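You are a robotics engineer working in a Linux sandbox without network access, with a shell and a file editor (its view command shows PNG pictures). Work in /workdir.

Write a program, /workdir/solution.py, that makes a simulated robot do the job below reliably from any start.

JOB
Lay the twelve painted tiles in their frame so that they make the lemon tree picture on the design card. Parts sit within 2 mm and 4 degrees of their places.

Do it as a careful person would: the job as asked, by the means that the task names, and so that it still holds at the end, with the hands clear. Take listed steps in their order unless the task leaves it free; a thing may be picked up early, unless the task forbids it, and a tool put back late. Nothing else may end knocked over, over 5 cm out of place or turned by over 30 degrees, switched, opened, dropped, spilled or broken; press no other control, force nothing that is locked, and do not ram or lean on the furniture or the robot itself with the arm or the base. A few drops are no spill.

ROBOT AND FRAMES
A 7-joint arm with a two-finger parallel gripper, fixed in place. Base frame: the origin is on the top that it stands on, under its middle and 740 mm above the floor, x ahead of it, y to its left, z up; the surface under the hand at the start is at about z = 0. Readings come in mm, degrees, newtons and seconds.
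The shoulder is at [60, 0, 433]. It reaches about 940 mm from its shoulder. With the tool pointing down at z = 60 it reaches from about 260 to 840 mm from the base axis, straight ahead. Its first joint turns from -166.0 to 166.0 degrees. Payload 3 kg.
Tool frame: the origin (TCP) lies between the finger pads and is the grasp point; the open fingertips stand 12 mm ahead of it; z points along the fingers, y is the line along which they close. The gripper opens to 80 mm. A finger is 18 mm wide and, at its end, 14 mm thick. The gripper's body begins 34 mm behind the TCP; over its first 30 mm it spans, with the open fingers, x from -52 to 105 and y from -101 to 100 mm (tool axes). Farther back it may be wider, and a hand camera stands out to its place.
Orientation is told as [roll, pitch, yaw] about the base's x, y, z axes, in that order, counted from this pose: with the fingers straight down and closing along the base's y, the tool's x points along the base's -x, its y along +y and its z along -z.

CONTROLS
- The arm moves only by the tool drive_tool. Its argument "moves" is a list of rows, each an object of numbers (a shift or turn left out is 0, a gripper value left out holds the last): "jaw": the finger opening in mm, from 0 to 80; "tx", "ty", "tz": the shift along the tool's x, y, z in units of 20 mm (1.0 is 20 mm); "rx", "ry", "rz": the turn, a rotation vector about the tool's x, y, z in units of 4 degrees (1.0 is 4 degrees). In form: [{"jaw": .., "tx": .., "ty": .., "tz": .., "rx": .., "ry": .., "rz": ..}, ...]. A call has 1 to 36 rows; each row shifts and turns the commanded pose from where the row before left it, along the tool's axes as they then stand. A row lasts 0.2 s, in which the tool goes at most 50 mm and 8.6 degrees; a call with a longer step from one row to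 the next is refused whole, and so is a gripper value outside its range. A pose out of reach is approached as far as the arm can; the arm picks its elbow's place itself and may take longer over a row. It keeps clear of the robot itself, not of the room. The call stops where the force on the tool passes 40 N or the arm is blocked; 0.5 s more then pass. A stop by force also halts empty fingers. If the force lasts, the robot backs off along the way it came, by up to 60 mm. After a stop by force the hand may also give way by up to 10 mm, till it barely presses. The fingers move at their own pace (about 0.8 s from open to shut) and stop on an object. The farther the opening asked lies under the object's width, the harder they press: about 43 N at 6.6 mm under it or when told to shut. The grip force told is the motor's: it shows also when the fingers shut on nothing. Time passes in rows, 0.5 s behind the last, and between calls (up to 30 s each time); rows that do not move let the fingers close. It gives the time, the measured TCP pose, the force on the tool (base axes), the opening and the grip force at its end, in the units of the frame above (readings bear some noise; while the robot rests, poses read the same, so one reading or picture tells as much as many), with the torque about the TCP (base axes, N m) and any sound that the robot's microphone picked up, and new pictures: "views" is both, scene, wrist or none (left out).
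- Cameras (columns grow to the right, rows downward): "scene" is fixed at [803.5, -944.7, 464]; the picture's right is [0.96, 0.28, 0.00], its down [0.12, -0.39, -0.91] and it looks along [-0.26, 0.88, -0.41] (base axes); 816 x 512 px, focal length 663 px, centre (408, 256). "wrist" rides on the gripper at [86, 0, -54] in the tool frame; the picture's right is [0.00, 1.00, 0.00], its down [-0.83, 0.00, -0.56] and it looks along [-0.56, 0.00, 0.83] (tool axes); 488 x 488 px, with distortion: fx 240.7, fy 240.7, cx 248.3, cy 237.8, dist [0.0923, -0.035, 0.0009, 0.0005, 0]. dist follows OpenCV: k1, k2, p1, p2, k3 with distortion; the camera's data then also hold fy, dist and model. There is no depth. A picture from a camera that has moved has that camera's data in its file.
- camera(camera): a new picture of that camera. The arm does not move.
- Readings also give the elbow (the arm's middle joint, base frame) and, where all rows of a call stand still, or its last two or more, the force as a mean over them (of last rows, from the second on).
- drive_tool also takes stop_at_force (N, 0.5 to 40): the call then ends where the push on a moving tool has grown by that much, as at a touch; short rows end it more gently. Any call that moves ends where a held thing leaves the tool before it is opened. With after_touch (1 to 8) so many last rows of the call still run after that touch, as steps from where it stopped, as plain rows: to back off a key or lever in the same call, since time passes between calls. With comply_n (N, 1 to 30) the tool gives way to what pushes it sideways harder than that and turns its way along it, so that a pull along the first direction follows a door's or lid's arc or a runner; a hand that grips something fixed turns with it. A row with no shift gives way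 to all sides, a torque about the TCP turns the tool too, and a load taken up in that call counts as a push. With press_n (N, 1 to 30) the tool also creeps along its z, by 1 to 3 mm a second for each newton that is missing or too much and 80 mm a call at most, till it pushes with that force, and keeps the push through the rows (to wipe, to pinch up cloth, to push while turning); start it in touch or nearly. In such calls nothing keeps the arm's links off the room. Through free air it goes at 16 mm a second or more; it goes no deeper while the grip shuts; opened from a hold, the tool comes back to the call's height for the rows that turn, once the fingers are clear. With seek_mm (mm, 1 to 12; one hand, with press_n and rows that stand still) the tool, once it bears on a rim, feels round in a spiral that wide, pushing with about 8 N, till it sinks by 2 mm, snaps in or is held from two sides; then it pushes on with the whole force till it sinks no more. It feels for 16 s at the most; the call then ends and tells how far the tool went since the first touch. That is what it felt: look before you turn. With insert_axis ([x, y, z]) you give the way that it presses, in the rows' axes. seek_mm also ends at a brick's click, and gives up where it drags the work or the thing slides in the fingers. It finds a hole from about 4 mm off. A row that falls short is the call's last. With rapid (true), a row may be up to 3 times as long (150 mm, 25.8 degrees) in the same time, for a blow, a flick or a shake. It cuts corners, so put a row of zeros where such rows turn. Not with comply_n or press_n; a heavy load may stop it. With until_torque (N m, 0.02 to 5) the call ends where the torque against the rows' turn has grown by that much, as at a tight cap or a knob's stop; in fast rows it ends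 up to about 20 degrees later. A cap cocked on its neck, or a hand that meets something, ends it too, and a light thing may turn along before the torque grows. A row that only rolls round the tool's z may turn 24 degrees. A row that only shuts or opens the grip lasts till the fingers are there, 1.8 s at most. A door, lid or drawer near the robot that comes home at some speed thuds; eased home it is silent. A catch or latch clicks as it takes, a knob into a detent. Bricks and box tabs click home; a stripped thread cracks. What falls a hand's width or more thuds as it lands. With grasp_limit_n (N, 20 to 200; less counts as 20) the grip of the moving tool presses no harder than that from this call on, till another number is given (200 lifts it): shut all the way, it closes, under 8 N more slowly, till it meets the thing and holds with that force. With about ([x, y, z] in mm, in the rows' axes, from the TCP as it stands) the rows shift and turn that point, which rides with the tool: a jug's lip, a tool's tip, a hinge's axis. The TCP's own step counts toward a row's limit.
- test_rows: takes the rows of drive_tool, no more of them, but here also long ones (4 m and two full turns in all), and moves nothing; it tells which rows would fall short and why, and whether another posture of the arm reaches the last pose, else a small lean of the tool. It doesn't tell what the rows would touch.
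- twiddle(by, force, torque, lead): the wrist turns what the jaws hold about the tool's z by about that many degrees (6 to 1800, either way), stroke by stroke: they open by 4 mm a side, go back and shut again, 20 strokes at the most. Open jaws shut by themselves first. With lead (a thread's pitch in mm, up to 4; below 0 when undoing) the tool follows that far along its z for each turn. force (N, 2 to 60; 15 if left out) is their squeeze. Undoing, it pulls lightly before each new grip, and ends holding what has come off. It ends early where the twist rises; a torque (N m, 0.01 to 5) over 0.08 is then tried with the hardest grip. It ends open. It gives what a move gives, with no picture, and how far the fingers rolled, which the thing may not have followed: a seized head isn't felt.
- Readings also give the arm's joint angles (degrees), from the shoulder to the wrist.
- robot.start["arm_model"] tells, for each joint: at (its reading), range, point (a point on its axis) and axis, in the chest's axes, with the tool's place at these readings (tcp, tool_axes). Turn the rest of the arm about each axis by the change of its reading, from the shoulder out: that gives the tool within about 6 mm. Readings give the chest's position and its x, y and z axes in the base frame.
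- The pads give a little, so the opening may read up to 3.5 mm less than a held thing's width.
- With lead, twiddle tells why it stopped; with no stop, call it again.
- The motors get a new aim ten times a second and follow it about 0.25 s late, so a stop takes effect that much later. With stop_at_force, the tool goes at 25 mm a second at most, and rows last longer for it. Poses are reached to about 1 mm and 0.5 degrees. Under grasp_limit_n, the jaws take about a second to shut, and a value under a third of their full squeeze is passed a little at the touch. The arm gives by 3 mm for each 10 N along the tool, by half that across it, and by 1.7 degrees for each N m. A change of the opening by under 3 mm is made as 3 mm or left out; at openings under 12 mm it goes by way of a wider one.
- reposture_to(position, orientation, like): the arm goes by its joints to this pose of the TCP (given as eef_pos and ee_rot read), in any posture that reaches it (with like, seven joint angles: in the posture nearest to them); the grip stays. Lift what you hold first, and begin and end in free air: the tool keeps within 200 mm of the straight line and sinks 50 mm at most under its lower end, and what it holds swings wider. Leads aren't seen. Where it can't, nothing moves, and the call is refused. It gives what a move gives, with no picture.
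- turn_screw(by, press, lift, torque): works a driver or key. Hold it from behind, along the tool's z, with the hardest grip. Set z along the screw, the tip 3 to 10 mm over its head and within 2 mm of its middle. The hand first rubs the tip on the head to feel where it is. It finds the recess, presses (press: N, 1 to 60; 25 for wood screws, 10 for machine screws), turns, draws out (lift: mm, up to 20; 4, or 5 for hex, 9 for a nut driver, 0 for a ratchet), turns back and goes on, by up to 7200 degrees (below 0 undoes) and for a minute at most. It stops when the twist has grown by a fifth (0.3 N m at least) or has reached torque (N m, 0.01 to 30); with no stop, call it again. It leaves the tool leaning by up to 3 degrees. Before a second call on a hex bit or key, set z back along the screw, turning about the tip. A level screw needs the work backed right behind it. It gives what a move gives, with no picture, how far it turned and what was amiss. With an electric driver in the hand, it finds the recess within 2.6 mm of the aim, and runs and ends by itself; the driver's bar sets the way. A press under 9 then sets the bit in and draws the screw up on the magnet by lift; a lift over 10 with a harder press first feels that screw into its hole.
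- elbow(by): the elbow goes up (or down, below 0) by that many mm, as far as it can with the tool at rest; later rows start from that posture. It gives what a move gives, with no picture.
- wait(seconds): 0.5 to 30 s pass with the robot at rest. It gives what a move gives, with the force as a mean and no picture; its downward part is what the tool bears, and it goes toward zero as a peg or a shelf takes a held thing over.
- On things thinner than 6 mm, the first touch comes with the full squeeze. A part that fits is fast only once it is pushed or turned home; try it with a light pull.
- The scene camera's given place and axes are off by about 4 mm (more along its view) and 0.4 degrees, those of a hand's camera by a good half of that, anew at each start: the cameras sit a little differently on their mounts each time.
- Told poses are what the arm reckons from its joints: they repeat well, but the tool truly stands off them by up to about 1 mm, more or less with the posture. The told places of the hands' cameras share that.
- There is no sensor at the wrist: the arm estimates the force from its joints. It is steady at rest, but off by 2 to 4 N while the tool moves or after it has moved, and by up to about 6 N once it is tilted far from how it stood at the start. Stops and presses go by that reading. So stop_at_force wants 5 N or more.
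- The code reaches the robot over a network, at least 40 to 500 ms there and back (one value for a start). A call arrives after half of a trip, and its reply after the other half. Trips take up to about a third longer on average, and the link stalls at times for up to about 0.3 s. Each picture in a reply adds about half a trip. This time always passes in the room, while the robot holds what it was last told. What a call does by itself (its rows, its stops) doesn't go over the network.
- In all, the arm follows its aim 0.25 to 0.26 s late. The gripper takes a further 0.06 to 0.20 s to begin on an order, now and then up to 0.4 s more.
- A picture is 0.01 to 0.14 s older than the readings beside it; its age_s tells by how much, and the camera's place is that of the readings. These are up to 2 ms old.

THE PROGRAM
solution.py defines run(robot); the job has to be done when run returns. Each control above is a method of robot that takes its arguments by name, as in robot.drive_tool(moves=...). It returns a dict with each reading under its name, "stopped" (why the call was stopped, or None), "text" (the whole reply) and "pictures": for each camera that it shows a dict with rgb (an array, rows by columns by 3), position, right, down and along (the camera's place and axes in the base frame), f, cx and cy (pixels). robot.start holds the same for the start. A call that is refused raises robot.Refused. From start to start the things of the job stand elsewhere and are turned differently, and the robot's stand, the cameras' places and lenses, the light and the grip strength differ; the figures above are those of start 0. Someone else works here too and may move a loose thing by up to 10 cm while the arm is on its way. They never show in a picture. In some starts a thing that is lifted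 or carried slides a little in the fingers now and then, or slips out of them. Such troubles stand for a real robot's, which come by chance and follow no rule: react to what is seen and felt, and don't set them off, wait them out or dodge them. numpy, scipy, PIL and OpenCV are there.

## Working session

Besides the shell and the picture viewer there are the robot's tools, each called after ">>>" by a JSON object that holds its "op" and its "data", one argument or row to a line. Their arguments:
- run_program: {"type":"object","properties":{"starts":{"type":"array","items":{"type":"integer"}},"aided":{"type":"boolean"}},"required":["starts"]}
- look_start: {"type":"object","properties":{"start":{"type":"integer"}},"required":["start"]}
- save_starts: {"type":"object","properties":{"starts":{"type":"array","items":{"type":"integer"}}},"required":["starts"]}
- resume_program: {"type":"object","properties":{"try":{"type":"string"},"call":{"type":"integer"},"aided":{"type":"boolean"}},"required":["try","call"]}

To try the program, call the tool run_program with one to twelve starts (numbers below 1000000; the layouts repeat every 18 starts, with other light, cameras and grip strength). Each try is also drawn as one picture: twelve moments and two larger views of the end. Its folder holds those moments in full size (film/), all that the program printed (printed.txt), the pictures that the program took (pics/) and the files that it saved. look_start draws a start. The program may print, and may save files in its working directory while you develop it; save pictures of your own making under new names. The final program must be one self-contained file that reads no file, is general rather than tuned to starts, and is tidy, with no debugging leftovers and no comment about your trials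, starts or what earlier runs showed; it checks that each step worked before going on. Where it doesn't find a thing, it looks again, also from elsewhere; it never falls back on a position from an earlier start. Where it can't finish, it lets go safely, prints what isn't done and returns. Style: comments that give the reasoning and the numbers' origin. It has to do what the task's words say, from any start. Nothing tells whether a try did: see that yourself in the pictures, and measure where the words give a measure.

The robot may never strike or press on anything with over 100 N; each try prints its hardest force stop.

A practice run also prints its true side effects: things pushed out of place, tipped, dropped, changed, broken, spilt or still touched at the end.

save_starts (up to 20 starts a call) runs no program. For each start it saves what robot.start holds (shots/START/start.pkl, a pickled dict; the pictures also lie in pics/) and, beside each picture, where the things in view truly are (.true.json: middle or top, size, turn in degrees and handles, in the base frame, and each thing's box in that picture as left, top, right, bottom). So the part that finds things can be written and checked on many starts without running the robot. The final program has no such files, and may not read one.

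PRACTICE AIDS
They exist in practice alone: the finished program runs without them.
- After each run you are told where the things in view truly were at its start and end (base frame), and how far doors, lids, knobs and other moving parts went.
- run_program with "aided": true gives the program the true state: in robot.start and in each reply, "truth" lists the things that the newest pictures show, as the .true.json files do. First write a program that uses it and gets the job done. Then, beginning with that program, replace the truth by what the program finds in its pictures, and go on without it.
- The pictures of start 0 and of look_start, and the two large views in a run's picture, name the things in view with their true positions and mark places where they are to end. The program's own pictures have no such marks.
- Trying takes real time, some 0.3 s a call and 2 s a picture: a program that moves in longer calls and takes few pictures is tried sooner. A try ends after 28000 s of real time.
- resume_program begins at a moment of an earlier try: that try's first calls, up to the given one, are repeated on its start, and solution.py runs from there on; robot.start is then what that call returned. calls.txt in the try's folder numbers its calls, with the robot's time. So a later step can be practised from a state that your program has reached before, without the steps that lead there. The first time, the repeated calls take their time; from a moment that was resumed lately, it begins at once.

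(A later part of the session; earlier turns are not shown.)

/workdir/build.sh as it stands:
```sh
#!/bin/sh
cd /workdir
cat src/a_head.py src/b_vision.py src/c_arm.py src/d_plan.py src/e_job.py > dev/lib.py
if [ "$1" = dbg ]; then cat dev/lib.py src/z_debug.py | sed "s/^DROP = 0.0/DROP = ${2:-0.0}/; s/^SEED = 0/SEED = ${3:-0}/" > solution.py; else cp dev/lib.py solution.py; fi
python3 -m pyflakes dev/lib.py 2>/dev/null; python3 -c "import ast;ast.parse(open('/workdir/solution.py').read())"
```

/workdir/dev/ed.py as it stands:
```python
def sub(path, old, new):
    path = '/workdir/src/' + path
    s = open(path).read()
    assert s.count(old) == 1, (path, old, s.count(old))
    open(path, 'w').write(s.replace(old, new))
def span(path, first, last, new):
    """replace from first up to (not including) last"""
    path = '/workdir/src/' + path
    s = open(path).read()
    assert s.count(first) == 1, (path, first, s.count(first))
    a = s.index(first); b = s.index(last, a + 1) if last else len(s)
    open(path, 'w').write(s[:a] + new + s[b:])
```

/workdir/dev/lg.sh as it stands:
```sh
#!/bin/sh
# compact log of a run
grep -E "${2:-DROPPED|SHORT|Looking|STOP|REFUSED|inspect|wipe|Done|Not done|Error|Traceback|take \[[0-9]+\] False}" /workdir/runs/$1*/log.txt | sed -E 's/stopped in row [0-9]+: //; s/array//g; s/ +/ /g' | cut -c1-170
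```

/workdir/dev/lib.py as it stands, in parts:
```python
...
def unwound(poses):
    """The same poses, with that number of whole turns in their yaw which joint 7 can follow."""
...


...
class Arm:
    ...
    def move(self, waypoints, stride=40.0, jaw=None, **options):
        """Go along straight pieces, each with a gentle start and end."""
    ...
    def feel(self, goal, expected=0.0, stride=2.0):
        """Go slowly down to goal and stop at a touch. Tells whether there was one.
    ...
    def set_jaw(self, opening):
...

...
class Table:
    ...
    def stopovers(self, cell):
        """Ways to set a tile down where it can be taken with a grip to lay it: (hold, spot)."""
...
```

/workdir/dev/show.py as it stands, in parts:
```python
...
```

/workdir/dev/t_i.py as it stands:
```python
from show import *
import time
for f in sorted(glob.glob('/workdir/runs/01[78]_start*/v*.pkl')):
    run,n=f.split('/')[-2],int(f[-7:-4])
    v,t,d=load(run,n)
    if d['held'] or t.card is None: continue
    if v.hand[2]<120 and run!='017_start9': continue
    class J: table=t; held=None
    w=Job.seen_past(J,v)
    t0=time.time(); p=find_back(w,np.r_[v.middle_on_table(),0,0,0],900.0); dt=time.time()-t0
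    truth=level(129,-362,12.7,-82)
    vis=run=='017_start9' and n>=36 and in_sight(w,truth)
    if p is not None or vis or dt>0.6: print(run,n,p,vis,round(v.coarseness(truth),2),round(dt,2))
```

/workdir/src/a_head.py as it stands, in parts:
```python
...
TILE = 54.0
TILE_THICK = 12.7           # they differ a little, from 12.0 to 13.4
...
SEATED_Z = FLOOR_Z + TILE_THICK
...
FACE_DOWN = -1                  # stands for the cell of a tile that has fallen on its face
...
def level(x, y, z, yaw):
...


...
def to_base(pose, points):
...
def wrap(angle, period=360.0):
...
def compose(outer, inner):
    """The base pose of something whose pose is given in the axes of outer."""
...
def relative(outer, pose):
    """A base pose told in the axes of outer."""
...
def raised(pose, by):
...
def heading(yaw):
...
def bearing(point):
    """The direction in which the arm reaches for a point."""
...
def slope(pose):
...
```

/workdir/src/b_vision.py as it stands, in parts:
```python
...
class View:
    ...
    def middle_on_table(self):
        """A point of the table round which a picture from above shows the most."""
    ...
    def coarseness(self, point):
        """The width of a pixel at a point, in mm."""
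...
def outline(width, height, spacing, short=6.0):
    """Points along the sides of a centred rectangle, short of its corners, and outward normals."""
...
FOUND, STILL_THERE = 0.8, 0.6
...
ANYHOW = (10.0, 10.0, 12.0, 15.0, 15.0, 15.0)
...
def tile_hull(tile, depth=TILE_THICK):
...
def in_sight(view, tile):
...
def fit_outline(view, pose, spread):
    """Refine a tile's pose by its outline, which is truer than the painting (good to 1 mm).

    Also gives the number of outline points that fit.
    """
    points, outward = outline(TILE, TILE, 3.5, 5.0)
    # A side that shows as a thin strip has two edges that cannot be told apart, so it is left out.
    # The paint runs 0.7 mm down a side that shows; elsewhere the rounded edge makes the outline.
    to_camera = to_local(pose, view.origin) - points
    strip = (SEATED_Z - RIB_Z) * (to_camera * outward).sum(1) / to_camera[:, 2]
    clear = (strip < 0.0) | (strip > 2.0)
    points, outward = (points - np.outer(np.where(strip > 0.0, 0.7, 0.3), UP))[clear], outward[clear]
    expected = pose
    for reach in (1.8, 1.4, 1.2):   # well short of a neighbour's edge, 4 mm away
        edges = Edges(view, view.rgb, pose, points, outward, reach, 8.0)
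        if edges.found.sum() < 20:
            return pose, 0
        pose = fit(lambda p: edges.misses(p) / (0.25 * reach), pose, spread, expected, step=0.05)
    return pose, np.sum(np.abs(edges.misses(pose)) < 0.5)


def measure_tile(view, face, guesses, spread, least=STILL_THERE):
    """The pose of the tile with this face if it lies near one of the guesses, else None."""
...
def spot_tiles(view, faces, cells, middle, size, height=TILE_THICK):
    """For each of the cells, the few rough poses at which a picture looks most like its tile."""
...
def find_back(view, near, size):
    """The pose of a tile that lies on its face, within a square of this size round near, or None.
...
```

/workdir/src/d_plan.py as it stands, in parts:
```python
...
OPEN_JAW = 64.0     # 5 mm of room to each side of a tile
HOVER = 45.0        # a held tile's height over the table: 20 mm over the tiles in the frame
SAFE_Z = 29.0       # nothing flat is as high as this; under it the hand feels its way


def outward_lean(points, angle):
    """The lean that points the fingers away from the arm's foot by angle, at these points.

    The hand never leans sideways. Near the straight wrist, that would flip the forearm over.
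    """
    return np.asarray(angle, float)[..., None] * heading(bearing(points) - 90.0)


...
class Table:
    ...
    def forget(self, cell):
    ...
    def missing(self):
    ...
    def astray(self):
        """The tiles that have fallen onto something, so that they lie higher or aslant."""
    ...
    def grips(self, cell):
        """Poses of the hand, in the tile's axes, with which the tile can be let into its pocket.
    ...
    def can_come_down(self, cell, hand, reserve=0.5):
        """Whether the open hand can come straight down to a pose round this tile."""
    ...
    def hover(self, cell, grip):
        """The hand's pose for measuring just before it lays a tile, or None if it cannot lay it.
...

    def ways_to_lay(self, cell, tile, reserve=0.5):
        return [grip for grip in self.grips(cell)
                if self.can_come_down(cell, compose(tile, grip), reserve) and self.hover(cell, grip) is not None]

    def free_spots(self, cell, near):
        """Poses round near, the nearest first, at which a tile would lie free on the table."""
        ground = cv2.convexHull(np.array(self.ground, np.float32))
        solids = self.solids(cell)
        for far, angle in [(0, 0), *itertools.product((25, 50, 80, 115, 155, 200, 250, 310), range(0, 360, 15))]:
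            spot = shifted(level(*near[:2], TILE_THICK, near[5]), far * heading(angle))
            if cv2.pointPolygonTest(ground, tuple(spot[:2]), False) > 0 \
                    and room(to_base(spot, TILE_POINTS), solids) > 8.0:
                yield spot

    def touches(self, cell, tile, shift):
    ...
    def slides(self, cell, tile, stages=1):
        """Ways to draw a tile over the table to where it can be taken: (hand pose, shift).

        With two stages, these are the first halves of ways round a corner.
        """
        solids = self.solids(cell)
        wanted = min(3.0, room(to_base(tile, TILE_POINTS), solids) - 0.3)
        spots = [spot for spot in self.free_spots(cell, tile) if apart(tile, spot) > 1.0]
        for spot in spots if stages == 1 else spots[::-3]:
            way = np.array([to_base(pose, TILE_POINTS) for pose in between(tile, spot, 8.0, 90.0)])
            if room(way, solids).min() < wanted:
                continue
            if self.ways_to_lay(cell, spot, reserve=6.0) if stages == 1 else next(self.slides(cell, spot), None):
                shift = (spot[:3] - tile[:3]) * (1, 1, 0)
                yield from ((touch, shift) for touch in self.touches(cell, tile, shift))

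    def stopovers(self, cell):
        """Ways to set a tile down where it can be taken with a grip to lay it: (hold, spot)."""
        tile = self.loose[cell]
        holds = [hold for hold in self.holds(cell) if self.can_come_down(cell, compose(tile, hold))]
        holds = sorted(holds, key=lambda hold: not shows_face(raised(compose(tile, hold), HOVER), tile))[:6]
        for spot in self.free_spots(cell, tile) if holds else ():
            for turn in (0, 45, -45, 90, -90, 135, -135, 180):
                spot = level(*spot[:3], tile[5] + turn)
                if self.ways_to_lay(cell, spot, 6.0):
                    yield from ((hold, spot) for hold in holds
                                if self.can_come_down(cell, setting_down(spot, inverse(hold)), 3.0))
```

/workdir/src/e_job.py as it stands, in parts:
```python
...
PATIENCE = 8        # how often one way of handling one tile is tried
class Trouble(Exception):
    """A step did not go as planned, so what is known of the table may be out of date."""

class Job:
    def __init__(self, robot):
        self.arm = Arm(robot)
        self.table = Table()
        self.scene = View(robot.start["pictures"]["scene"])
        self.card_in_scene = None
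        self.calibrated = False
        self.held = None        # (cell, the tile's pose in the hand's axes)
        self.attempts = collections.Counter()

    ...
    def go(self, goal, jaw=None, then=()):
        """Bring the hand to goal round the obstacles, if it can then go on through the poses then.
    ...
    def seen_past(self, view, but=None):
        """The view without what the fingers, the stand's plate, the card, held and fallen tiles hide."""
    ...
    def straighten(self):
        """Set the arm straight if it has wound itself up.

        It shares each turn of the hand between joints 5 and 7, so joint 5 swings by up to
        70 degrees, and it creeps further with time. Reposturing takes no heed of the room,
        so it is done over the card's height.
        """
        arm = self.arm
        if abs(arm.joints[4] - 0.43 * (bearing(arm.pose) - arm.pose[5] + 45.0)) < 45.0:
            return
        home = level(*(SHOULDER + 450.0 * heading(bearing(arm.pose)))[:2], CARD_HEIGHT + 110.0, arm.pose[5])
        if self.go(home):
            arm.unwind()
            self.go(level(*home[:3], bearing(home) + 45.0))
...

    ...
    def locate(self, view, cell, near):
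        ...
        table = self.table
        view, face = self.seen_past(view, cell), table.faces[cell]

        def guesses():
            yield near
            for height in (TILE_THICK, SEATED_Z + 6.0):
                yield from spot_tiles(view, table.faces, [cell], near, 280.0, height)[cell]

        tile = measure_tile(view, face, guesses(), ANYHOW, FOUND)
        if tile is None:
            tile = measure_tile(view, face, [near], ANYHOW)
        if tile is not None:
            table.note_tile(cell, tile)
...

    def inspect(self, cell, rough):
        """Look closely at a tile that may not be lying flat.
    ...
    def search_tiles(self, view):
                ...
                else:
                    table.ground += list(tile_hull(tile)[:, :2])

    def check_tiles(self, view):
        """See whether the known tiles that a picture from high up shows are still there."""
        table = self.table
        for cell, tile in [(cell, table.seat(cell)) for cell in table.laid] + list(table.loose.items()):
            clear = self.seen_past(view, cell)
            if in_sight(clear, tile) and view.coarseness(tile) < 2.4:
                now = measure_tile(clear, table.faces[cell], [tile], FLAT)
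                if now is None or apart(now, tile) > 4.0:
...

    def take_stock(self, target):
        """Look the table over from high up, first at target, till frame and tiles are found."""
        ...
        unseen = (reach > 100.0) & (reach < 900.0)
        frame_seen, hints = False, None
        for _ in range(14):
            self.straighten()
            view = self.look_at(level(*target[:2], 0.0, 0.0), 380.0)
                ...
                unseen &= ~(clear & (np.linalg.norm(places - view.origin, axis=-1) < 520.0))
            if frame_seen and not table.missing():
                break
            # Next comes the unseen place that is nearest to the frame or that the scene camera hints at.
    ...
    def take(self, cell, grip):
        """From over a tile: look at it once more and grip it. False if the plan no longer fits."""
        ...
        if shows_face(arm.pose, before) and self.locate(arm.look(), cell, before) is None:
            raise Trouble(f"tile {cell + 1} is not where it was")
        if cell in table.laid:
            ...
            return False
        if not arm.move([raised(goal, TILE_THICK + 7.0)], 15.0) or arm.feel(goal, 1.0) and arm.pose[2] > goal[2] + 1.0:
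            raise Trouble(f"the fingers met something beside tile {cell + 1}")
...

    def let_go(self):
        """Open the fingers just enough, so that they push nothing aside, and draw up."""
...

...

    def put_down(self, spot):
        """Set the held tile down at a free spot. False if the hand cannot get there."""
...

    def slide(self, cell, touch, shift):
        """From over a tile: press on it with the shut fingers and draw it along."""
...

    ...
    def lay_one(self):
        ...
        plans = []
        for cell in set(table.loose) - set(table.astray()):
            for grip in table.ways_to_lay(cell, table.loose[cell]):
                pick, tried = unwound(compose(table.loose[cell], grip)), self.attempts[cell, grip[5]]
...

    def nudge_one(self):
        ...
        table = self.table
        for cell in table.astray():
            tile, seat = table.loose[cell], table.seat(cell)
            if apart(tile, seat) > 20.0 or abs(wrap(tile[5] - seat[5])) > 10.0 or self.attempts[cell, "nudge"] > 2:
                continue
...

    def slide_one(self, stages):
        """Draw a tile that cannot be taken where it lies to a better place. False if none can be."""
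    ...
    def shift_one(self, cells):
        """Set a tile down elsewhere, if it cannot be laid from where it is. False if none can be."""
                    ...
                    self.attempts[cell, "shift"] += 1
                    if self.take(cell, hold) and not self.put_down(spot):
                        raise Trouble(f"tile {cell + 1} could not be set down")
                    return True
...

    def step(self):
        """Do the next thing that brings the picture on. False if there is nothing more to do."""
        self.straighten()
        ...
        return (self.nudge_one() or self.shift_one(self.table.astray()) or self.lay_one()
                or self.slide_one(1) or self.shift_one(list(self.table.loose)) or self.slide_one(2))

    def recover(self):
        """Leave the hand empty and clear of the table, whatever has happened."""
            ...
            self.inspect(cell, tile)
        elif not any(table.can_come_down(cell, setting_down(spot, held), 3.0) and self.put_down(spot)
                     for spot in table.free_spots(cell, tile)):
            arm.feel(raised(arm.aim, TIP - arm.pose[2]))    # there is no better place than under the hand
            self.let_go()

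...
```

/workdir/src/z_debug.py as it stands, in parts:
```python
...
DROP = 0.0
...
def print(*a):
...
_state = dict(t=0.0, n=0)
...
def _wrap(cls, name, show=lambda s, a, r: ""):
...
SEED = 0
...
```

```bash
cd /workdir/dev; python3 - <<'E'
from ed import *
sub('b_vision.py','''    points, outward = outline(TILE, TILE, 3.5, 5.0)
    expected = pose
    for reach in (9.0, 5.0, 3.0, 3.0):
''','''    size = TILE - 0.6 * view.coarseness(pose)   # blur shrinks the patch by that part of a pixel
    points, outward = outline(size, size, 3.5, 5.0)
    expected = pose
    for reach in (9.0, 5.0, 3.0, 3.0):
''')
sub('d_plan.py','''SAFE_Z = 29.0       # nothing flat is as high as this; under it the hand feels its way
''','''SAFE_Z = 29.0       # nothing flat is as high as this; under it the hand feels its way

# Two strokes that turn a tile over: where the hand grips and where it lets go, in the axes that the
# tile had at first. The hand can lean by 45 degrees before its body or its camera nears the table.
# So it grips one end leaning, spins half round and stands the tile on the other end. Then it grips
# upright and leans it well past its balance of 13 degrees, so that it drops onto its back.
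TURNOVER = np.array([[25.0, 0.0, 3.8, 0.0, 45.0, 0.0], [0.0, 0.0, 39.3, 0.0, -45.0, 180.0],
                     [-10.0, 0.0, 37.3, 0.0, 0.0, 180.0], [-8.0, 0.0, 33.8, 0.0, -30.0, 180.0]])
''')
sub('d_plan.py','''    def ways_to_lay(self, cell, tile, reserve=0.5):
        return [grip for grip in self.grips(cell)
                if self.can_come_down(cell, compose(tile, grip), reserve) and self.hover(cell, grip) is not None]
''','''    def ways_to_lay(self, cell, tile, reserve=0.5):
        return [grip for grip in self.grips(cell)
                if self.can_come_down(cell, compose(tile, grip), reserve) and self.hover(cell, grip) is not None]

    def turnover(self, tile):
        """The hand's poses for turning a tile over, or None. It can lean that far only outwards."""
        off = wrap(tile[5] - bearing(tile), 90.0)
        poses = unwound([compose(level(*tile[:3], bearing(tile) + off), pose) for pose in TURNOVER])
        return poses if abs(off) < 25.0 and all(self.can_come_down(FACE_DOWN, pose) for pose in poses) else None

    def suits(self, cell, spot):
        """Whether a tile could be dealt with at this spot, even if it ended some mm off."""
        return self.turnover(spot) is not None if cell == FACE_DOWN else bool(self.ways_to_lay(cell, spot, 6.0))
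''')
sub('d_plan.py','''            if self.ways_to_lay(cell, spot, reserve=6.0) if stages == 1''','''            if self.suits(cell, spot) if stages == 1''')
sub('d_plan.py','''                if self.ways_to_lay(cell, spot, 6.0):''','''                if self.suits(cell, spot):''')
sub('d_plan.py','''        """Ways to set a tile down where it can be taken with a grip to lay it: (hold, spot)."""''','''        """Ways to set a tile down at a spot that suits it: (hold, spot)."""''')

sub('e_job.py','''        view, face = self.seen_past(view, cell), table.faces[cell]

        def guesses():
            yield near
            for height in (TILE_THICK, SEATED_Z + 6.0):
                yield from spot_tiles(view, table.faces, [cell], near, 280.0, height)[cell]

        tile = measure_tile(view, face, guesses(), ANYHOW, FOUND)
        if tile is None:
            tile = measure_tile(view, face, [near], ANYHOW)
''','''        view = self.seen_past(view, cell)

        def guesses():
            yield near
            for height in (TILE_THICK, SEATED_Z + 6.0):
                yield from spot_tiles(view, table.faces, [cell], near, 280.0, height)[cell]

        if cell == FACE_DOWN:
            tile = find_back(view, near, 280.0)
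        else:
            tile = measure_tile(view, table.faces[cell], guesses(), ANYHOW, FOUND)
            tile = measure_tile(view, table.faces[cell], [near], ANYHOW) if tile is None else tile
''')
sub('e_job.py','''                else:
                    table.ground += list(tile_hull(tile)[:, :2])
''','''                else:
                    table.ground += list(tile_hull(tile)[:, :2])
        if table.missing() and FACE_DOWN not in table.loose:
            back = find_back(clear, level(*view.middle_on_table(), 0.0), 900.0)
            if back is not None:
                self.inspect(FACE_DOWN, back)
''')
sub('e_job.py','''            if in_sight(clear, tile) and view.coarseness(tile) < 2.4:
''','''            if cell != FACE_DOWN and in_sight(clear, tile) and view.coarseness(tile) < 2.4:
''')
sub('e_job.py','''        frame_seen, hints = False, None
''','''        frame_seen, hints = False, None
        table.forget(FACE_DOWN)     # it is looked for afresh
''')
sub('e_job.py','''            if frame_seen and not table.missing():
''','''            if frame_seen and len(table.missing()) <= (FACE_DOWN in table.loose):
''')
span('e_job.py','''        if not arm.move([raised(goal, TILE_THICK + 7.0)], 15.0) or''','''    def let_go(self):''','''        self.grip(cell, goal)
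        return True

    def grip(self, cell, goal):
        """Come down to the pose goal round a tile, shut the fingers on it and lift it."""
        arm = self.arm
        if not arm.move([raised(goal, TILE_THICK + 7.0)], 15.0) or arm.feel(goal, 1.0) and arm.pose[2] > goal[2] + 1.0:
            raise Trouble(f"the fingers met something beside {named(cell)}")
        arm.set_jaw(0.0)
        if abs(arm.jaw - (TILE - 1.0)) > 2.5:   # the pads give by 1 mm
            raise Trouble(f"the grip on {named(cell)} failed")
        self.held = cell, relative(raised(goal, arm.pose[2] - goal[2]), self.table.loose.pop(cell))
        if not arm.move([raised(goal, HOVER)], 15.0):
            raise Trouble(f"{named(cell)} did not come up")

''')
span('e_job.py','''    def put_down(self, spot):''','''    def slide(self, cell, touch, shift):''','''    def put_down(self, goal):
        """Let the held tile down till it touches, about at the pose goal. False if that is out of reach."""
        cell, held = self.held
        if not self.go(raised(goal, HOVER), then=[goal]):
            return False
        if not self.arm.move([raised(goal, SAFE_Z)], 15.0):
            raise Trouble("a move was stopped")
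        self.arm.feel(raised(goal, -4.0), 12.0)
        tile = compose(goal, held)
        # Whatever does not stand on its edge falls flat.
        self.table.loose[cell] = tile if abs(slope(tile) - 90.0) < 10.0 else level(*tile[:2], TILE_THICK, tile[5])
        self.let_go()
        return True

''')
sub('e_job.py','''not self.put_down(spot):
                        raise''','''not self.put_down(setting_down(spot, self.held[1])):
                        raise''')
sub('e_job.py','''        elif not any(table.can_come_down(cell, setting_down(spot, held), 3.0) and self.put_down(spot)
                     for spot in table.free_spots(cell, tile)):
''','''        elif not any(table.can_come_down(cell, goal, 3.0) and self.put_down(goal)
                     for goal in (setting_down(spot, held) for spot in table.free_spots(cell, tile))):
''')
sub('e_job.py','''        for cell in set(table.loose) - set(table.astray()):
''','''        for cell in set(table.loose) - {FACE_DOWN, *table.astray()}:
''')
sub('e_job.py','''        for cell in table.astray():
            tile, seat = table.loose[cell], table.seat(cell)
''','''        for cell in set(table.astray()) - {FACE_DOWN}:
            tile, seat = table.loose[cell], table.seat(cell)
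''')
sub('e_job.py','''    def step(self):
''','''    def turn_one(self):
        """Turn over the tile that lies on its face. False if there is none or it cannot be."""
        table = self.table
        if FACE_DOWN not in set(table.loose) - set(table.astray()) or self.attempts[FACE_DOWN, "turn"] >= PATIENCE:
            return False
        tile = table.loose[FACE_DOWN]
        poses = table.turnover(tile)
        if poses is None or not self.go(raised(poses[0], HOVER), OPEN_JAW, then=[poses[0]]):
            return False
        self.attempts[FACE_DOWN, "turn"] += 1
        if self.take(FACE_DOWN, relative(tile, poses[0])):
            if not (self.put_down(poses[1]) and self.go(raised(poses[2], HOVER), OPEN_JAW)):
                raise Trouble("a tile could not be stood on its edge")
            self.grip(FACE_DOWN, poses[2])
            if not self.put_down(poses[3]):
                raise Trouble("a tile could not be tipped over")
            self.take_stock(tile)
        return True

    def step(self):
''')
sub('e_job.py','''                or self.slide_one(1) or self.shift_one(list(self.table.loose)) or self.slide_one(2))''',
'''                or self.turn_one() or self.slide_one(1) or self.shift_one(list(self.table.loose)) or self.slide_one(2))''')
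sub('e_job.py','''class Job:
''','''def named(cell):
    return "a tile that lies on its face" if cell == FACE_DOWN else f"tile {cell + 1}"


class Job:
''')
import re
s=open('/workdir/src/e_job.py').read()
a=s.index('class Job:')
s=s[:a]+s[a:].replace('tile {cell + 1}','{named(cell)}')
open('/workdir/src/e_job.py','w').write(s)
E
cd ..; ./build.sh dbg; cd dev; python3 t_i.py; python3 show.py 017_start9 57
```

```text
017_start9 36 [ 122.1 -343.4   12.    -0.4    0.9   -8.9] True 0.81 0.14
017_start9 37 [ 121.7 -343.2   11.9   -1.2   -0.    -9.2] True 1.47 0.18
017_start9 41 [ 122.  -341.9   12.4   -0.8    0.7   -9.1] True 1.8 0.16
017_start9 57 None True 1.24 0.05
017_start9 59 [ 120.5 -343.6   12.9    0.    -0.2   -9. ] True 1.91 0.17
017_start9 61 None True 2.21 0.06
017_start9 62 [ 121.5 -341.8   11.2    0.6   -1.5   -9.2] True 1.84 0.17
017_start9 64 [ 121.6 -344.2   11.5    0.4    0.4   -9.2] True 1.97 0.15
017_start9 68 [ 121.1 -341.9   12.7   -0.2    0.5   -8.9] True 2.13 0.17
017_start9 81 [ 129.  -362.2   13.     0.     0.5    7.9] True 0.48 0.11
017_start9 83 [ 125.7 -361.6   10.4    0.2    0.4    7.8] True 1.85 0.12
017_start9 87 [ 128.2 -362.    13.8   -1.2    0.5    7.8] True 1.47 0.12
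017_start9 88 [ 129.4 -362.8   11.3    0.5   -0.9    8. ] True 1.71 0.11
017_start9 100 [ 128.1 -362.6   12.6   -0.7    3.6    7.5] True 1.43 0.12
017_start9 101 [ 129.7 -361.9   10.7   -0.1    0.3    7.5] True 1.76 0.12
017_start9 106 [ 128.4 -362.4   13.2    0.4    0.8    7.2] True 2.34 0.18
017_start9 109 [ 128.9 -361.1   11.7   -0.3    0.3    7.4] True 2.29 0.17
```

View /workdir/dev/t.png

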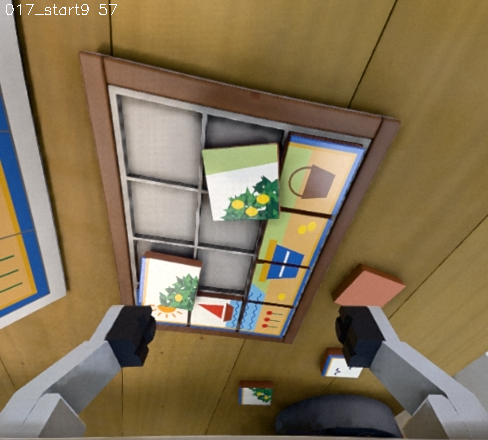

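```bash
cd /workdir; cat >> src/z_debug.py <<'E'

FLIP = 0.0
MOVE = 0.0
_wrap(Job, "turn_one")
_wrap(Job, "grip", lambda s, a, r: (s.arm.jaw, np.round(s.arm.joints)))
_fb = find_back
def find_back(view, near, size):
    if _state.get("fake") is not None: return measure_tile(view, _state["job"].table.faces[_state["fake"]], [near], ANYHOW)
    return _fb(view, near, size)
_ts = Job.take_stock
def _ts2(self, target):
    _state["fake"] = None; _ts(self, target)
Job.take_stock = _ts2
_step = Job.step
def _step2(self):
    rng, t = _state["rng"], self.table
    if FLIP and FACE_DOWN not in t.loose and not t.missing() and not t.astray() and rng.random() < FLIP:
        for cell in rng.permutation(list(t.loose)).tolist():
            t.loose[FACE_DOWN] = t.loose.pop(cell); _state["fake"] = cell
            if t.turnover(t.loose[FACE_DOWN]) is not None or next(t.stopovers(FACE_DOWN), None):
                print("  FLIPPING", cell)
                for _ in range(3):
                    if _state["fake"] is not None and not self.turn_one(): self.shift_one([FACE_DOWN])
                print("  FLIPPED", cell, t.loose.get(FACE_DOWN)); self.attempts[FACE_DOWN, "turn"] = self.attempts[FACE_DOWN, "shift"] = 0
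                if _state["fake"] is None:
                    if FACE_DOWN in t.loose and rng.random() < 0.6:
                        hold = level(0, 0, 5.0, 0); pick = compose(t.loose[FACE_DOWN], hold)
                        if self.go(raised(pick, HOVER), OPEN_JAW) and self.take(FACE_DOWN, hold):
                            for _ in range(20):
                                spot = compose(t.frame, level(*rng.uniform(-1, 1, 2) * (150, 122), 0, rng.uniform(-180, 180)))
                                if self.go(raised(setting_down(spot, self.held[1]), HOVER - 15)):
                                    self.arm.set_jaw(62.0); print("  DROPPED back", relative(t.frame, spot)); raise Trouble("test drop")
                    break
            _state["fake"] = None; t.loose[cell] = t.loose.pop(FACE_DOWN)
    if MOVE and rng.random() < MOVE:
        d = rng.uniform(15, 100) * heading(rng.uniform(0, 360))
        t.frame = t.frame + np.r_[d, 0, 0, rng.uniform(-25, 25)]; print("  MOVED frame belief", t.frame)
    return _step(self)
Job.step = _step2
E
cat > build.sh <<'E'
#!/bin/sh
cd /workdir
cat src/a_head.py src/b_vision.py src/c_arm.py src/d_plan.py src/e_job.py > dev/lib.py
if [ "$1" = dbg ]; then cat dev/lib.py src/z_debug.py | sed "s/^DROP = 0.0/DROP = ${2:-0.0}/; s/^SEED = 0/SEED = ${3:-0}/; s/^FLIP = 0.0/FLIP = ${4:-0.0}/; s/^MOVE = 0.0/MOVE = ${5:-0.0}/" > solution.py; else cp dev/lib.py solution.py; fi
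python3 -m pyflakes dev/lib.py 2>/dev/null; python3 -c "import ast;ast.parse(open('/workdir/solution.py').read())"
E
sed -i 's/DROPPED|SHORT/DROPPED|FLIP|MOVED|turn_one \\[\\] True/' dev/lg.sh; cat dev/lg.sh; ./build.sh dbg 0.0 0 0.25
```

```text
#!/bin/sh
# compact log of a run
grep -E "${2:-DROPPED|FLIP|MOVED|turn_one \[\] True|Looking|STOP|REFUSED|inspect|wipe|Done|Not done|Error|Traceback|take \[[0-9]+\] False}" /workdir/runs/$1*/log.txt | sed -E 's/stopped in row [0-9]+: //; s/array//g; s/ +/ /g' | cut -c1-170
```

>>> {"op": "run_program", "data": {
  "starts": [18]
}}

```text
start 18: the program ran to its end; ended at 2304 s after 1151 calls; force stops 2, the hardest at 40 N; side effects: none; picture: runs/019_start18/film.png
truly, at the start (base frame, mm): tile frame middle [534.0, -112.0, 10.0], turned 46.0 degrees; painted tile middle [809.0, -359.0, 6.0], turned 31.0 degrees; painted tile middle [260.0, -29.0, 6.0], turned -82.0 degrees; painted tile middle [839.0, -259.0, 6.0], turned 136.0 degrees; painted tile middle [536.0, 153.0, 6.0], turned -55.0 degrees; painted tile middle [584.0, -339.0, 6.0], turned 32.0 degrees; painted tile middle [671.0, -369.0, 6.0], turned -134.0 degrees; painted tile middle [339.0, -91.0, 6.0], turned 50.0 degrees; painted tile middle [291.0, 140.0, 6.0], turned 22.0 degrees; painted tile middle [739.0, -211.0, 7.0], turned 89.0 degrees; painted tile middle [386.0, 29.0, 7.0], turned -78.0 degrees; painted tile middle [500.0, -427.0, 7.0], turned -124.0 degrees; painted tile middle [412.0, 132.0, 7.0], turned 131.0 degrees; design card middle [763.0, 46.0, 133.0], turned -41.0 degrees
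truly, at the end (base frame, mm): tile frame middle [534.0, -112.0, 10.0], turned 46.0 degrees; painted tile middle [432.0, -135.0, 18.0], turned 46.0 degrees; painted tile middle [472.0, -93.0, 18.0], turned 46.0 degrees; painted tile middle [512.0, -51.0, 18.0], turned 47.0 degrees; painted tile middle [353.0, 51.0, 27.0], turned 170.0 degrees; painted tile middle [474.0, -175.0, 18.0], turned 46.0 degrees; painted tile middle [514.0, -133.0, 18.0], turned 47.0 degrees; painted tile middle [554.0, -91.0, 18.0], turned 46.0 degrees; painted tile middle [595.0, -49.0, 18.0], turned 46.0 degrees; painted tile middle [516.0, -215.0, 19.0], turned 46.0 degrees; painted tile middle [556.0, -173.0, 19.0], turned 47.0 degrees; painted tile middle [596.0, -131.0, 19.0], turned 46.0 degrees; painted tile middle [637.0, -89.0, 19.0], turned 46.0 degrees; design card middle [763.0, 46.0, 133.0], turned -41.0 degrees
solution.py:1595: UserWarning: Gimbal lock detected. Setting third angle to zero since it is not possible to uniquely determine all angles.
  tile = compose(goal, held)
solution.py:1537: UserWarning: Gimbal lock detected. Setting third angle to zero since it is not possible to uniquely determine all angles.
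  self.held = cell, relative(raised(goal, arm.pose[2] - goal[2]), self.table.loose.pop(cell))
Looking again: a tile that lies on its face did not come up.
Looking again: a move was stopped.
Looking again: the fingers met something beside tile 12.
Looking again: a move was stopped.
Looking again: a move was stopped.
Looking again: a move was stopped.
Looking again: tile 6 is not where it was.
Looking again: tile 11 did not come up.
Looking again: the fingers met something beside tile 2.
Looking again: the fingers met something beside tile 2.
Looking again: the fingers met something beside tile 2.
Looking again: the fingers met something beside tile 2.
Looking again: the fingers met something beside tile 2.
Looking again: the fingers met something beside tile 2.
Looking again: the fingers met something beside tile 2.
Not done: tiles [4] (counted row by row) are not in their places.
```

```bash
cd /workdir; awk '/FLIPPING/&&!s{s=1} s' runs/019_start18/log.txt | grep -vE "find_frame|search_tiles|turn_one \[\] False|unwind|put_in|SEAT" | sed -E 's/array//g; s/ +/ /g' | cut -c1-170 | head -120
```

```text
 FLIPPING 3
 [208s] look 25 at [527.7 165.5 63.1 0. 0.1 -55.3] q [ 35 39 -10 130 30 13 52]
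 [208s] locate [-1] [534.8 152.5 13.4 0.1 0.3 304.7] 
 [212s] feel [] False ('grip', 'off', ([ 0.3, 0.3, 0.4, 0. , 0.1, -0. ]), 'held', None)
 [216s] grip [-1] None (53.2, ([ 35., 39., -10., 131., 30., 12., 52.]))
 [216s] take [-1] True (53.2, ([-18., -0., 5., 0., 0., 0.]))
 [223s] feel [] True ('put_down', 'off', ([-0. , -0.5, 4.2, -0.2, -0.1, 0.2]), 'held', ([ 18. , 0. , -5.4, 0. , 0. , 360. ]))
 [226s] put_down [] True [347. 53.9 18.1 0. 0. -10.5]
 [230s] look 26 at [388.6 46.4 61.4 0.2 44.8 -10.2] q [ -2 38 5 132 8 54 6]
 [230s] locate [-1] [366.2 49.9 13. 0. 0.3 349.4] 
 [234s] feel [] False ('grip', 'off', ([ 0. , 0.1, -0.4, 0. , 0.2, -0.2]), 'held', None)
 [237s] grip [-1] None (53.2, ([ -2., 38., 5., 131., 8., 55., 6.]))
 [237s] take [-1] True (53.2, ([ 25. , 0. , 3.8, 0. , 45. , -360. ]))
 [249s] feel [] True ('put_down', 'off', ([-0.3, -0.6, 4.9, 0.2, 0.1, -0.1]), 'held', ([-15.3, -0. , -20.1, 0. , -45. , 360. ]))
 [251s] put_down [] True [364.7 50.7 52. 0. -45. 169.5]
 [258s] feel [] False ('grip', 'off', ([ 0.2, 0.5, -1. , 0. , -0.2, 0.2]), 'held', None)
 STOP stopped in row 6: the held thing left the tool; the commanded pose is now t [354.7 52.9 90.9 0.2 0.3 169.3] [-0.8, -0.3, 1.6]
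Looking again: a tile that lies on its face did not come up.
 [266s] look 27 at [365.2 66.1 146.9 0.2 0.1 75.1] q [ -6 9 10 168 -26 4 -44]
 [266s] locate [-1] None 
 [266s] inspect [-1] None (4, {})
 [270s] look 28 at [382.7 3.8 298.4 0.1 -0.2 119.9] q [ -13 -28 16 168 12 40 -128]
 [281s] look 29 at [ 777.6 -376.8 299.7 -9.1 4.7 89.8] q [ -30 53 4 60 -3 57 -116]
 [286s] look 30 at [ 600.2 -129.5 298.2 -0.1 0. 105. ] q [ -25 12 11 125 -3 44 -116]
 [291s] look 31 at [681.7 -44.4 386.9 0.3 -0.1 75.1] q [-15 16 12 105 -4 60 -77]
 [298s] look 32 at [ 149.7 -308.2 298.2 0.1 0.2 104.7] q [ -50 -30 -29 168 -22 41 -163]
 [305s] look 33 at [554.1 13.8 375.8 -9.6 -2.9 75.4] q [-18 -10 20 141 6 38 -78]
 [313s] look 34 at [ 415.2 -376.6 297.9 -0.1 0. -30.2] q [-44 6 -3 133 0 41 -17]
 [321s] look 35 at [681.3 -59. 298.8 0.1 0.2 15. ] q [-23 23 19 109 -9 50 -14]
 [326s] look 36 at [585.3 218.8 386.6 0.1 -0.2 -15.2] q [ -3 7 27 118 -4 56 40]
 [334s] look 37 at [833.8 114.7 374.8 9.3 -3.3 -60.3] q [ -1 42 14 68 -11 61 73]
 [348s] look 38 at [536.4 16.6 298.5 0.2 0. 30.2] q [ 6 0 -4 141 0 40 -28]
 [356s] look 39 at [ 668.2 -368.8 66.9 -0.2 0.2 136.3] q [ -37 60 7 80 -9 40 -163]
 [356s] locate [5] [ 669.2 -367.8 12.5 0.3 0.4 225.8] 
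 [360s] feel [] False ('grip', 'off', ([-0.1, 0.1, 1. , 0.2, -0.1, -0.1]), 'held', None)
 [363s] grip [5] None (52.8, ([ -37., 61., 7., 80., -9., 40., -162.]))
 [363s] take [5] True (52.8, ([ 0. , 0. , 8.3, 0. , 0. , 270. ]))
 STOP stopped in row 16: the held thing left the tool; the commanded pose is now [ 598.1 -249.2 66.7 -0.4 -0.3 28.9] [-0.6, 0.9, 0.9]
Looking again: a move was stopped.
 [370s] look 40 at [ 610.6 -242. 146.8 0. 0.2 29.9] q [ -8 36 -15 114 17 32 -65]
 [370s] locate [5] [ 603.5 -260.5 13.9 -1.2 -0.2 128.1] 
 [370s] inspect [5] None (4, {})
 [374s] look 41 at [ 549.7 -277.4 298.1 0. 0.2 29.9] q [ -8 13 -22 123 7 44 -64]
 [386s] look 42 at [390.3 80.1 297.8 0. 0. 75.2] q [ 15 -24 -2 165 -1 38 -61]
 [392s] look 43 at [625.4 -1.5 386.3 0.1 -0.2 29.9] q [ 5 6 -6 118 1 56 -31]
 [399s] look 44 at [ 324.8 -265.1 298.3 -0.1 0.1 135.1] q [ -7 -22 -42 159 -22 40 -164]
 [406s] look 45 at [581.7 -79.8 327.9 -29.7 -3.6 76.1] q [ 9 -1 -17 149 4 1 -87]
 [411s] look 46 at [554.7 13.7 376.3 -9.8 -3.1 75. ] q [ 12 -10 -11 141 -3 38 -71]
 [418s] look 47 at [ 869.7 -238.5 298.6 0.9 19.9 165.5] q [ -15 55 -2 59 2 46 -182]
 [433s] look 48 at [656.3 -72.9 298.2 -0.3 -0.2 29.7] q [-11 18 5 115 -2 46 -35]
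 [440s] look 49 at [ 406.8 -387.1 298.5 0.1 -0.1 -59.9] q [-29 6 -19 132 3 41 9]
 [449s] look 50 at [832.9 143.6 373.4 9.1 -3.3 -60.2] q [ 9 43 2 66 -2 61 71]
 [464s] look 51 at [535.7 17.1 298.5 0.1 -0.2 29.9] q [ 5 0 -3 141 0 39 -28]
 [470s] look 52 at [ 848.9 -148.7 298.1 -8.9 4.4 104.6] q [ -13 51 4 64 -4 56 -114]
 [478s] look 53 at [410.5 129.8 60.8 0.2 0. 131.7] q [ 19 32 -3 152 -18 -4 -97]
 [478s] locate [11] [410.4 132. 13.3 0.3 -0.1 131.5] 
 STOP stopped in row 10: the force on the tool passed its limit at 40 N (the read [410.6 131.4 19.8 -0.1 -0.1 131.7] [-2.0, 0.6, 2.1]
 [483s] feel [] True ('grip', 'off', ([ 0.1, -0.8, 3.4, 0.2, 0. , 0.1]), 'held', None)
Looking again: the fingers met something beside tile 12.
 [488s] look 54 at [450. 90.5 298.3 0. 0. 135. ] q [ -5 -13 19 155 7 38 -127]
 [500s] look 55 at [ 778.4 -376.9 298.2 -9.1 4.4 89.7] q [ -27 53 -1 60 1 57 -118]
 [506s] look 56 at [ 599.3 -129.2 297.4 0.1 0.2 105.1] q [ -19 11 6 125 -2 43 -117]
 [512s] look 57 at [681.9 -43.9 386.1 0.1 0.1 74.9] q [-10 15 6 105 -2 60 -78]
 [519s] look 58 at [ 180.1 -310.4 295.8 -0.3 -0.3 105.2] q [ -40 -28 -34 166 -23 41 -158]
 [526s] look 59 at [582.3 -79.7 327.4 -29.7 -3.5 76.1] q [ -6 0 -2 149 4 1 -87]
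 [531s] look 60 at [554.5 13.6 376.3 -9.8 -3. 75. ] q [ -2 -9 3 141 1 38 -74]
 [538s] look 61 at [ 416.7 -377.3 298. 0. 0.2 -29.9] q [-28 6 -18 132 3 42 -19]
 [545s] look 62 at [650.9 -59. 298. -0.2 0.1 15. ] q [ -7 17 2 117 -1 46 -20]
 [554s] look 63 at [894.6 -80.2 299.9 -3.6 20. 164.3] q [ -21 56 25 62 -27 46 -159]
 [561s] look 64 at [ 810.4 -159. 298.6 -0.2 -0.1 75.1] q [-19 50 11 64 -9 67 -83]
 [569s] look 65 at [409.4 131.2 62.5 -0.1 0.1 41.4] q [ 20 32 -2 153 -9 -5 -14]
 [569s] locate [11] [411.1 131.5 13.8 0.8 0. 131.2] 
 [573s] feel [] False ('grip', 'off', ([-0.7, 0.2, -0.7, -0.1, 0.1, 0.2]), 'held', None)
 [576s] grip [11] None (53.2, ([ 20., 32., -2., 153., -9., -5., -14.]))
 [576s] take [11] True (53.2, ([ 0. , 0. , 3.3, 0. , 0. , 270. ]))
 [581s] look 66 at [ 672.2 -123.6 59.7 0.1 -0.1 -43.4] q [ -2 50 -9 104 16 27 22]
 [590s] look 67 at [634.9 -88.8 76.2 0.2 -0.1 -43.4] q [ 2 43 -9 115 16 22 23]
 [598s] look 68 at [ 604.3 -260.8 66.1 0.2 -0.2 128.3] q [ -48 50 21 108 -35 29 -131]
 [598s] locate [5] [ 604.6 -259.6 13.3 -0.2 0.2 127.7] 
 [602s] feel [] False ('grip', 'off', ([-0.2, -0.5, -0.6, -0.2, -0.1, 0. ]), 'held', None)
 [605s] grip [5] None (52.8, ([ -48., 50., 21., 108., -35., 29., -131.]))
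 [605s] take [5] True (52.8, ([0. , 0. , 8.3, 0. , 0. , 0. ]))
 STOP stopped in row 13: the held thing left the tool; the commanded pose is now [547.7 -97.2 65.6 0.1 0.1 46.3] [-1.1, -0.2, 1.4]
Looking again: a move was stopped.
 [612s] look 69 at [557.6 -86.9 146.6 -0.2 -0.1 44.8] q [-20 25 9 135 -10 20 -47]
 [612s] locate [5] [547.6 -96.2 37.5 -2.4 -0.9 47. ] ASTRAY
 [614s] look 70 at [547.6 -95.8 79.4 0.1 0.2 47.1] q [-19 35 5 133 -14 13 -48]
 [614s] locate [5] [548.8 -95. 37.4 -1.4 0.7 46.1] ASTRAY
 [614s] inspect [5] None (5, {5: ([51.6, 0.2, 12.5, -1.4, 0.7, -0.4])})
 [618s] look 71 at [ 508.3 -137. 298.6 0.1 -0.3 45. ] q [-30 -2 13 142 1 39 -63]
 [630s] look 72 at [ 736.4 -350.3 386.7 -0.2 0.2 -15.1] q [-28 45 1 58 -1 77 -12]
 [636s] look 73 at [648.3 -4.4 297.6 -0.2 0.1 59.8] q [-18 17 19 118 -8 46 -55]
 [643s] look 74 at [ 385.5 -294.6 299. 0. 0. 134.8] q [ -42 -6 0 148 0 38 -177]
 [657s] look 75 at [581.7 -79.1 328.4 -29.6 -3.9 76. ] q [-16 -1 9 149 8 1 -90]
 [664s] look 76 at [889.1 -66. 298.5 -9. 18.1 148.5] q [ -16 53 18 65 -19 44 -146]
 [670s] look 77 at [613. 56.4 298. -0.3 0. 119.7] q [ -15 12 21 125 -6 43 -110]
 [678s] look 78 at [ 536.9 -474.7 299.3 0.2 -0.1 135.3] q [ -48 30 4 97 -2 54 -179]
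 [694s] look 79 at [681. -89.7 298.2 0.2 0.2 14.7] q [-26 23 19 108 -10 50 -17]
 [701s] look 80 at [264.3 133.5 298.2 -1.5 20. 29.7] q [ 4 -35 33 167 18 66 -12]
 [708s] look 81 at [656.2 283.4 298.4 0.3 0.1 -30.1] q [ -3 31 32 100 -20 54 67]
 STOP stopped in row 18: the arm was blocked; the commanded pose is now the measu [ 197.5 -252.6 383.3 0. -0.5 86.8] [-2.9, 0.9, 2.5]
Looking again: a move was stopped.
 [728s] look 82 at [ 197.4 -309.1 297.6 0.1 0.1 89.8] q [ -1 -61 -72 160 -63 69 -111]
 [742s] look 83 at [ 778.9 -376.2 299.2 -8.8 4.5 89.8] q [ 123 -70 -116 56 -62 72 -98]
 [748s] look 84 at [569.5 -70. 297.3 -0.1 0.3 105.1] q [ 91 -48 -94 129 -57 63 -74]
 [754s] look 85 at [690.4 -39.2 297.9 0. 0.1 74.9] q [ 118 -50 -109 104 -52 66 -48]
 [759s] look 86 at [ 599.9 -159.3 298. -0.3 0. 104.9] q [ 91 -50 -99 119 -57 65 -85]
 [765s] look 87 at [586.5 145.9 298.7 0.2 0. 60.3] q [ 123 -38 -103 124 -46 56 -14]
 [781s] look 88 at [ 455.2 -395.2 298.3 -0.2 -0.1 -45. ] q [-20 13 -25 124 8 44 -5]
 [789s] look 89 at [710.9 -88.8 298.5 0.1 -0.2 15.1] q [ -4 27 -4 102 2 52 -24]
 [796s] look 90 at [269.1 159.3 300.3 3. 19.8 45.4] q [ 26 -27 13 164 6 63 -13]
 [804s] look 91 at [797.8 196.6 303.3 0. 9.9 195. ] q [ 7 41 10 80 -9 50 -176]
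 [822s] look 92 at [548.2 -95.6 87.1 -0.1 -0.1 135.9] q [ -11 34 0 134 0 13 -147]
 [822s] locate [5] [548.2 -95.6 37.4 -0.3 -0.1 46.4] ASTRAY
 [826s] feel [] False ('grip', 'off', ([ 0. , -0.1, -0.9, -0.1, -0.1, -0.1]), 'held', None)
 [829s] grip [5] None (53.0, ([ -14., 34., 2., 133., 1., 14., -149.]))
 [829s] take [5] True (53.0, ([-0.1, -0.3, 4.7, -0.7, -1.4, 90. ]))
 STOP stopped in row 8: the held thing left the tool; the commanded pose is now t [471.1 39. 63.8 0.3 0. 136. ] [-0.2, -1.6, 0.5]
Looking again: a move was stopped.
 [835s] look 93 at [460.3 49.3 146.1 0.1 0.2 134.9] q [ 10 16 -2 154 3 10 -130]
```

View /workdir/runs/019_start18/film.png

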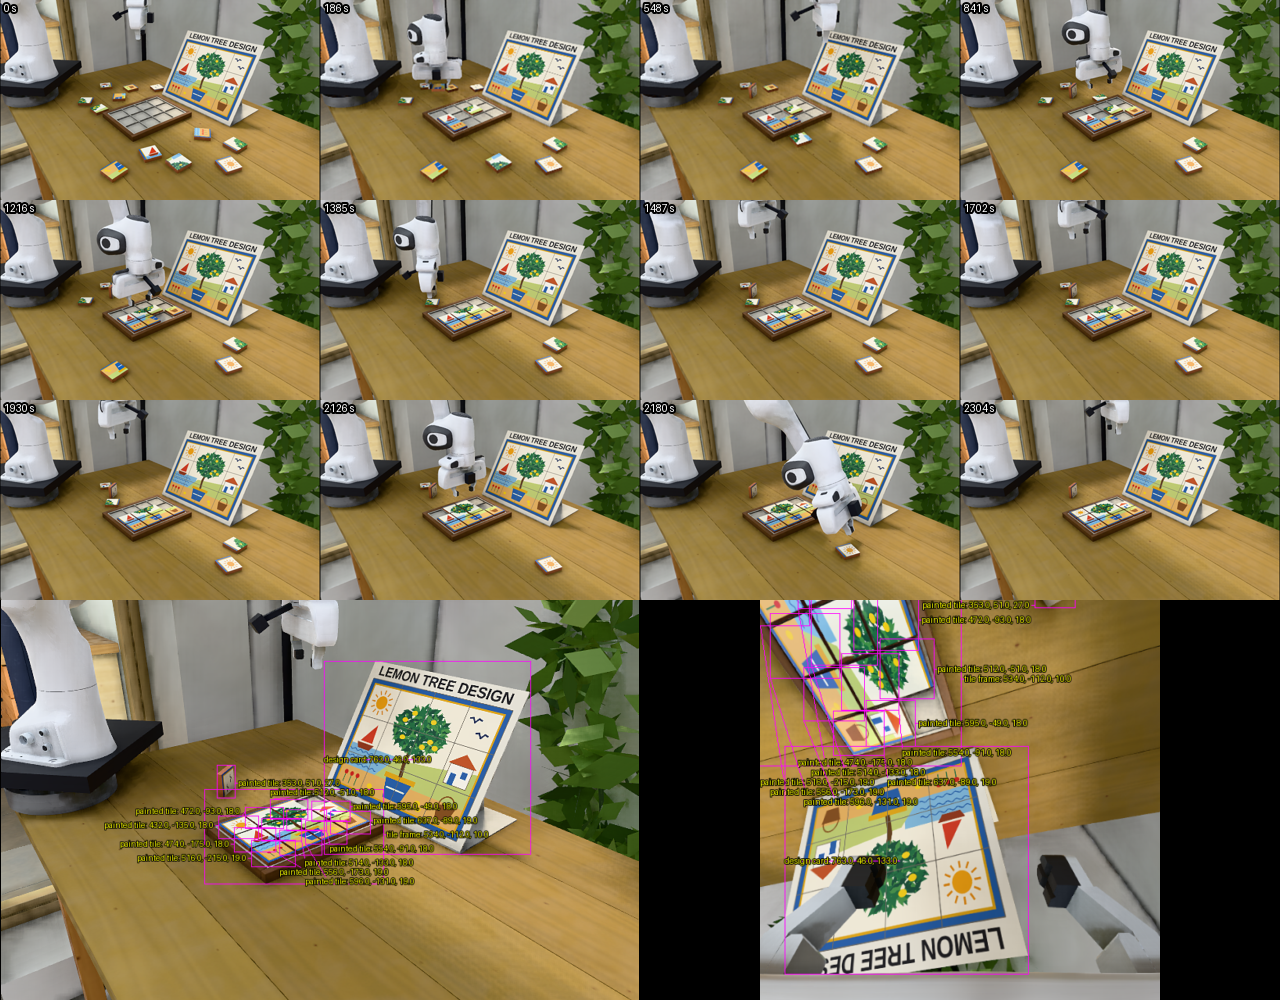

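```bash
cd /workdir/dev; python3 - <<'E'
from ed import *
span('d_plan.py','''# Two strokes that turn a tile over''','''def outward_lean''','''# The hand's poses for turning a tile over, in the axes that the tile has at first. The hand can lean
# by 45 degrees before its body or its camera nears the table. So it grips one end leaning, spins
# half round and stands the tile on the other end. Then it tips it over with the shut fingers.
TURNOVER = np.array([[25.0, 0.0, 3.8, 0.0, 45.0, 0.0], [0.0, 0.0, 39.3, 0.0, -45.0, 180.0],
                     [-42.0, 0.0, 38.0, 0.0, 0.0, 180.0], [5.0, 0.0, 38.0, 0.0, 0.0, 180.0]])


''')
sub('e_job.py','''        tile = compose(goal, held)
        # Whatever does not stand on its edge falls flat.
        self.table.loose[cell] = tile if abs(slope(tile) - 90.0) < 10.0 else level(*tile[:2], TILE_THICK, tile[5])
''','''        self.table.loose[cell] = level(*to_base(goal, tile_hull(held)).mean(0)[:2], TILE_THICK, goal[5] + held[5])
''')
span('e_job.py','''        if self.take(FACE_DOWN, relative(tile, poses[0])):''','''    def step(self):''','''        if self.take(FACE_DOWN, relative(tile, poses[0])):
            with contextlib.suppress(Trouble):  # if it slips out on the way down, it lands on its edge too
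                self.put_down(poses[1])
            self.recover()
            if self.go(raised(poses[2], HOVER), 0.0):
                self.arm.move([*poses[2:], raised(poses[3], HOVER)], 8.0)
            self.take_stock(tile)
        return True

''')
# no second grip is needed any more
span('e_job.py','''        self.grip(cell, goal)
        return True
''','''        if not arm.move([raised(goal, TILE_THICK + 7.0)], 15.0) or''','')
sub('e_job.py','''self.table.loose.pop(cell))
        if not arm.move([raised(goal, HOVER)], 15.0):
            raise Trouble(f"{named(cell)} did not come up")
''','''table.loose.pop(cell))
        if not arm.move([raised(goal, HOVER)], 15.0):
            raise Trouble(f"{named(cell)} did not come up")
        return True
''')
sub('e_job.py','''        70 degrees, and it creeps further with time. Reposturing takes no heed of the room,
        so it is done over the card's height.
        """
        arm = self.arm
        if abs(arm.joints[4] - 0.43 * (bearing(arm.pose) - arm.pose[5] + 45.0)) < 45.0:
            return
''','''        70 degrees. With time, that joint creeps further, and joint 3 takes the elbow sideways.
        Reposturing takes no heed of the room, so it is done over the card's height.
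        """
        arm = self.arm
        creep = arm.joints[4] - 0.43 * (bearing(arm.pose) - arm.pose[5] + 45.0)
        if abs(creep) < 45.0 and abs(arm.joints[2]) < 35.0:
            return
''')
sub('z_debug.py','''_wrap(Job, "grip", lambda s, a, r: (s.arm.jaw, np.round(s.arm.joints)))
''','')
E
cd ..; ./build.sh dbg 0.0 0 0.25; sed -n '/def take(self, cell/,/def let_go/p' src/e_job.py
```

```text
    def take(self, cell, grip):
        """From over a tile: look at it once more and grip it. False if the plan no longer fits."""
        arm, table = self.arm, self.table
        before = table.loose[cell]
        if shows_face(arm.pose, before) and self.locate(arm.look(), cell, before) is None:
            raise Trouble(f"{named(cell)} is not where it was")
        if cell in table.laid:
            return False
        change, goal = relative(before, table.loose[cell]), unwound(compose(table.loose[cell], grip))
        if apart(goal, arm.pose) > 15.0 or abs(goal[5] - arm.pose[5]) > 15.0 or abs(change[2]) > 4.0 \
                or slope(change) > 4.0 or not table.can_come_down(cell, goal):
            return False
        if not arm.move([raised(goal, TILE_THICK + 7.0)], 15.0) or arm.feel(goal, 1.0) and arm.pose[2] > goal[2] + 1.0:
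            raise Trouble(f"the fingers met something beside {named(cell)}")
        arm.set_jaw(0.0)
        if abs(arm.jaw - (TILE - 1.0)) > 2.5:   # the pads give by 1 mm
            raise Trouble(f"the grip on {named(cell)} failed")
        self.held = cell, relative(raised(goal, arm.pose[2] - goal[2]), table.loose.pop(cell))
        if not arm.move([raised(goal, HOVER)], 15.0):
            raise Trouble(f"{named(cell)} did not come up")
        return True

    def let_go(self):
```

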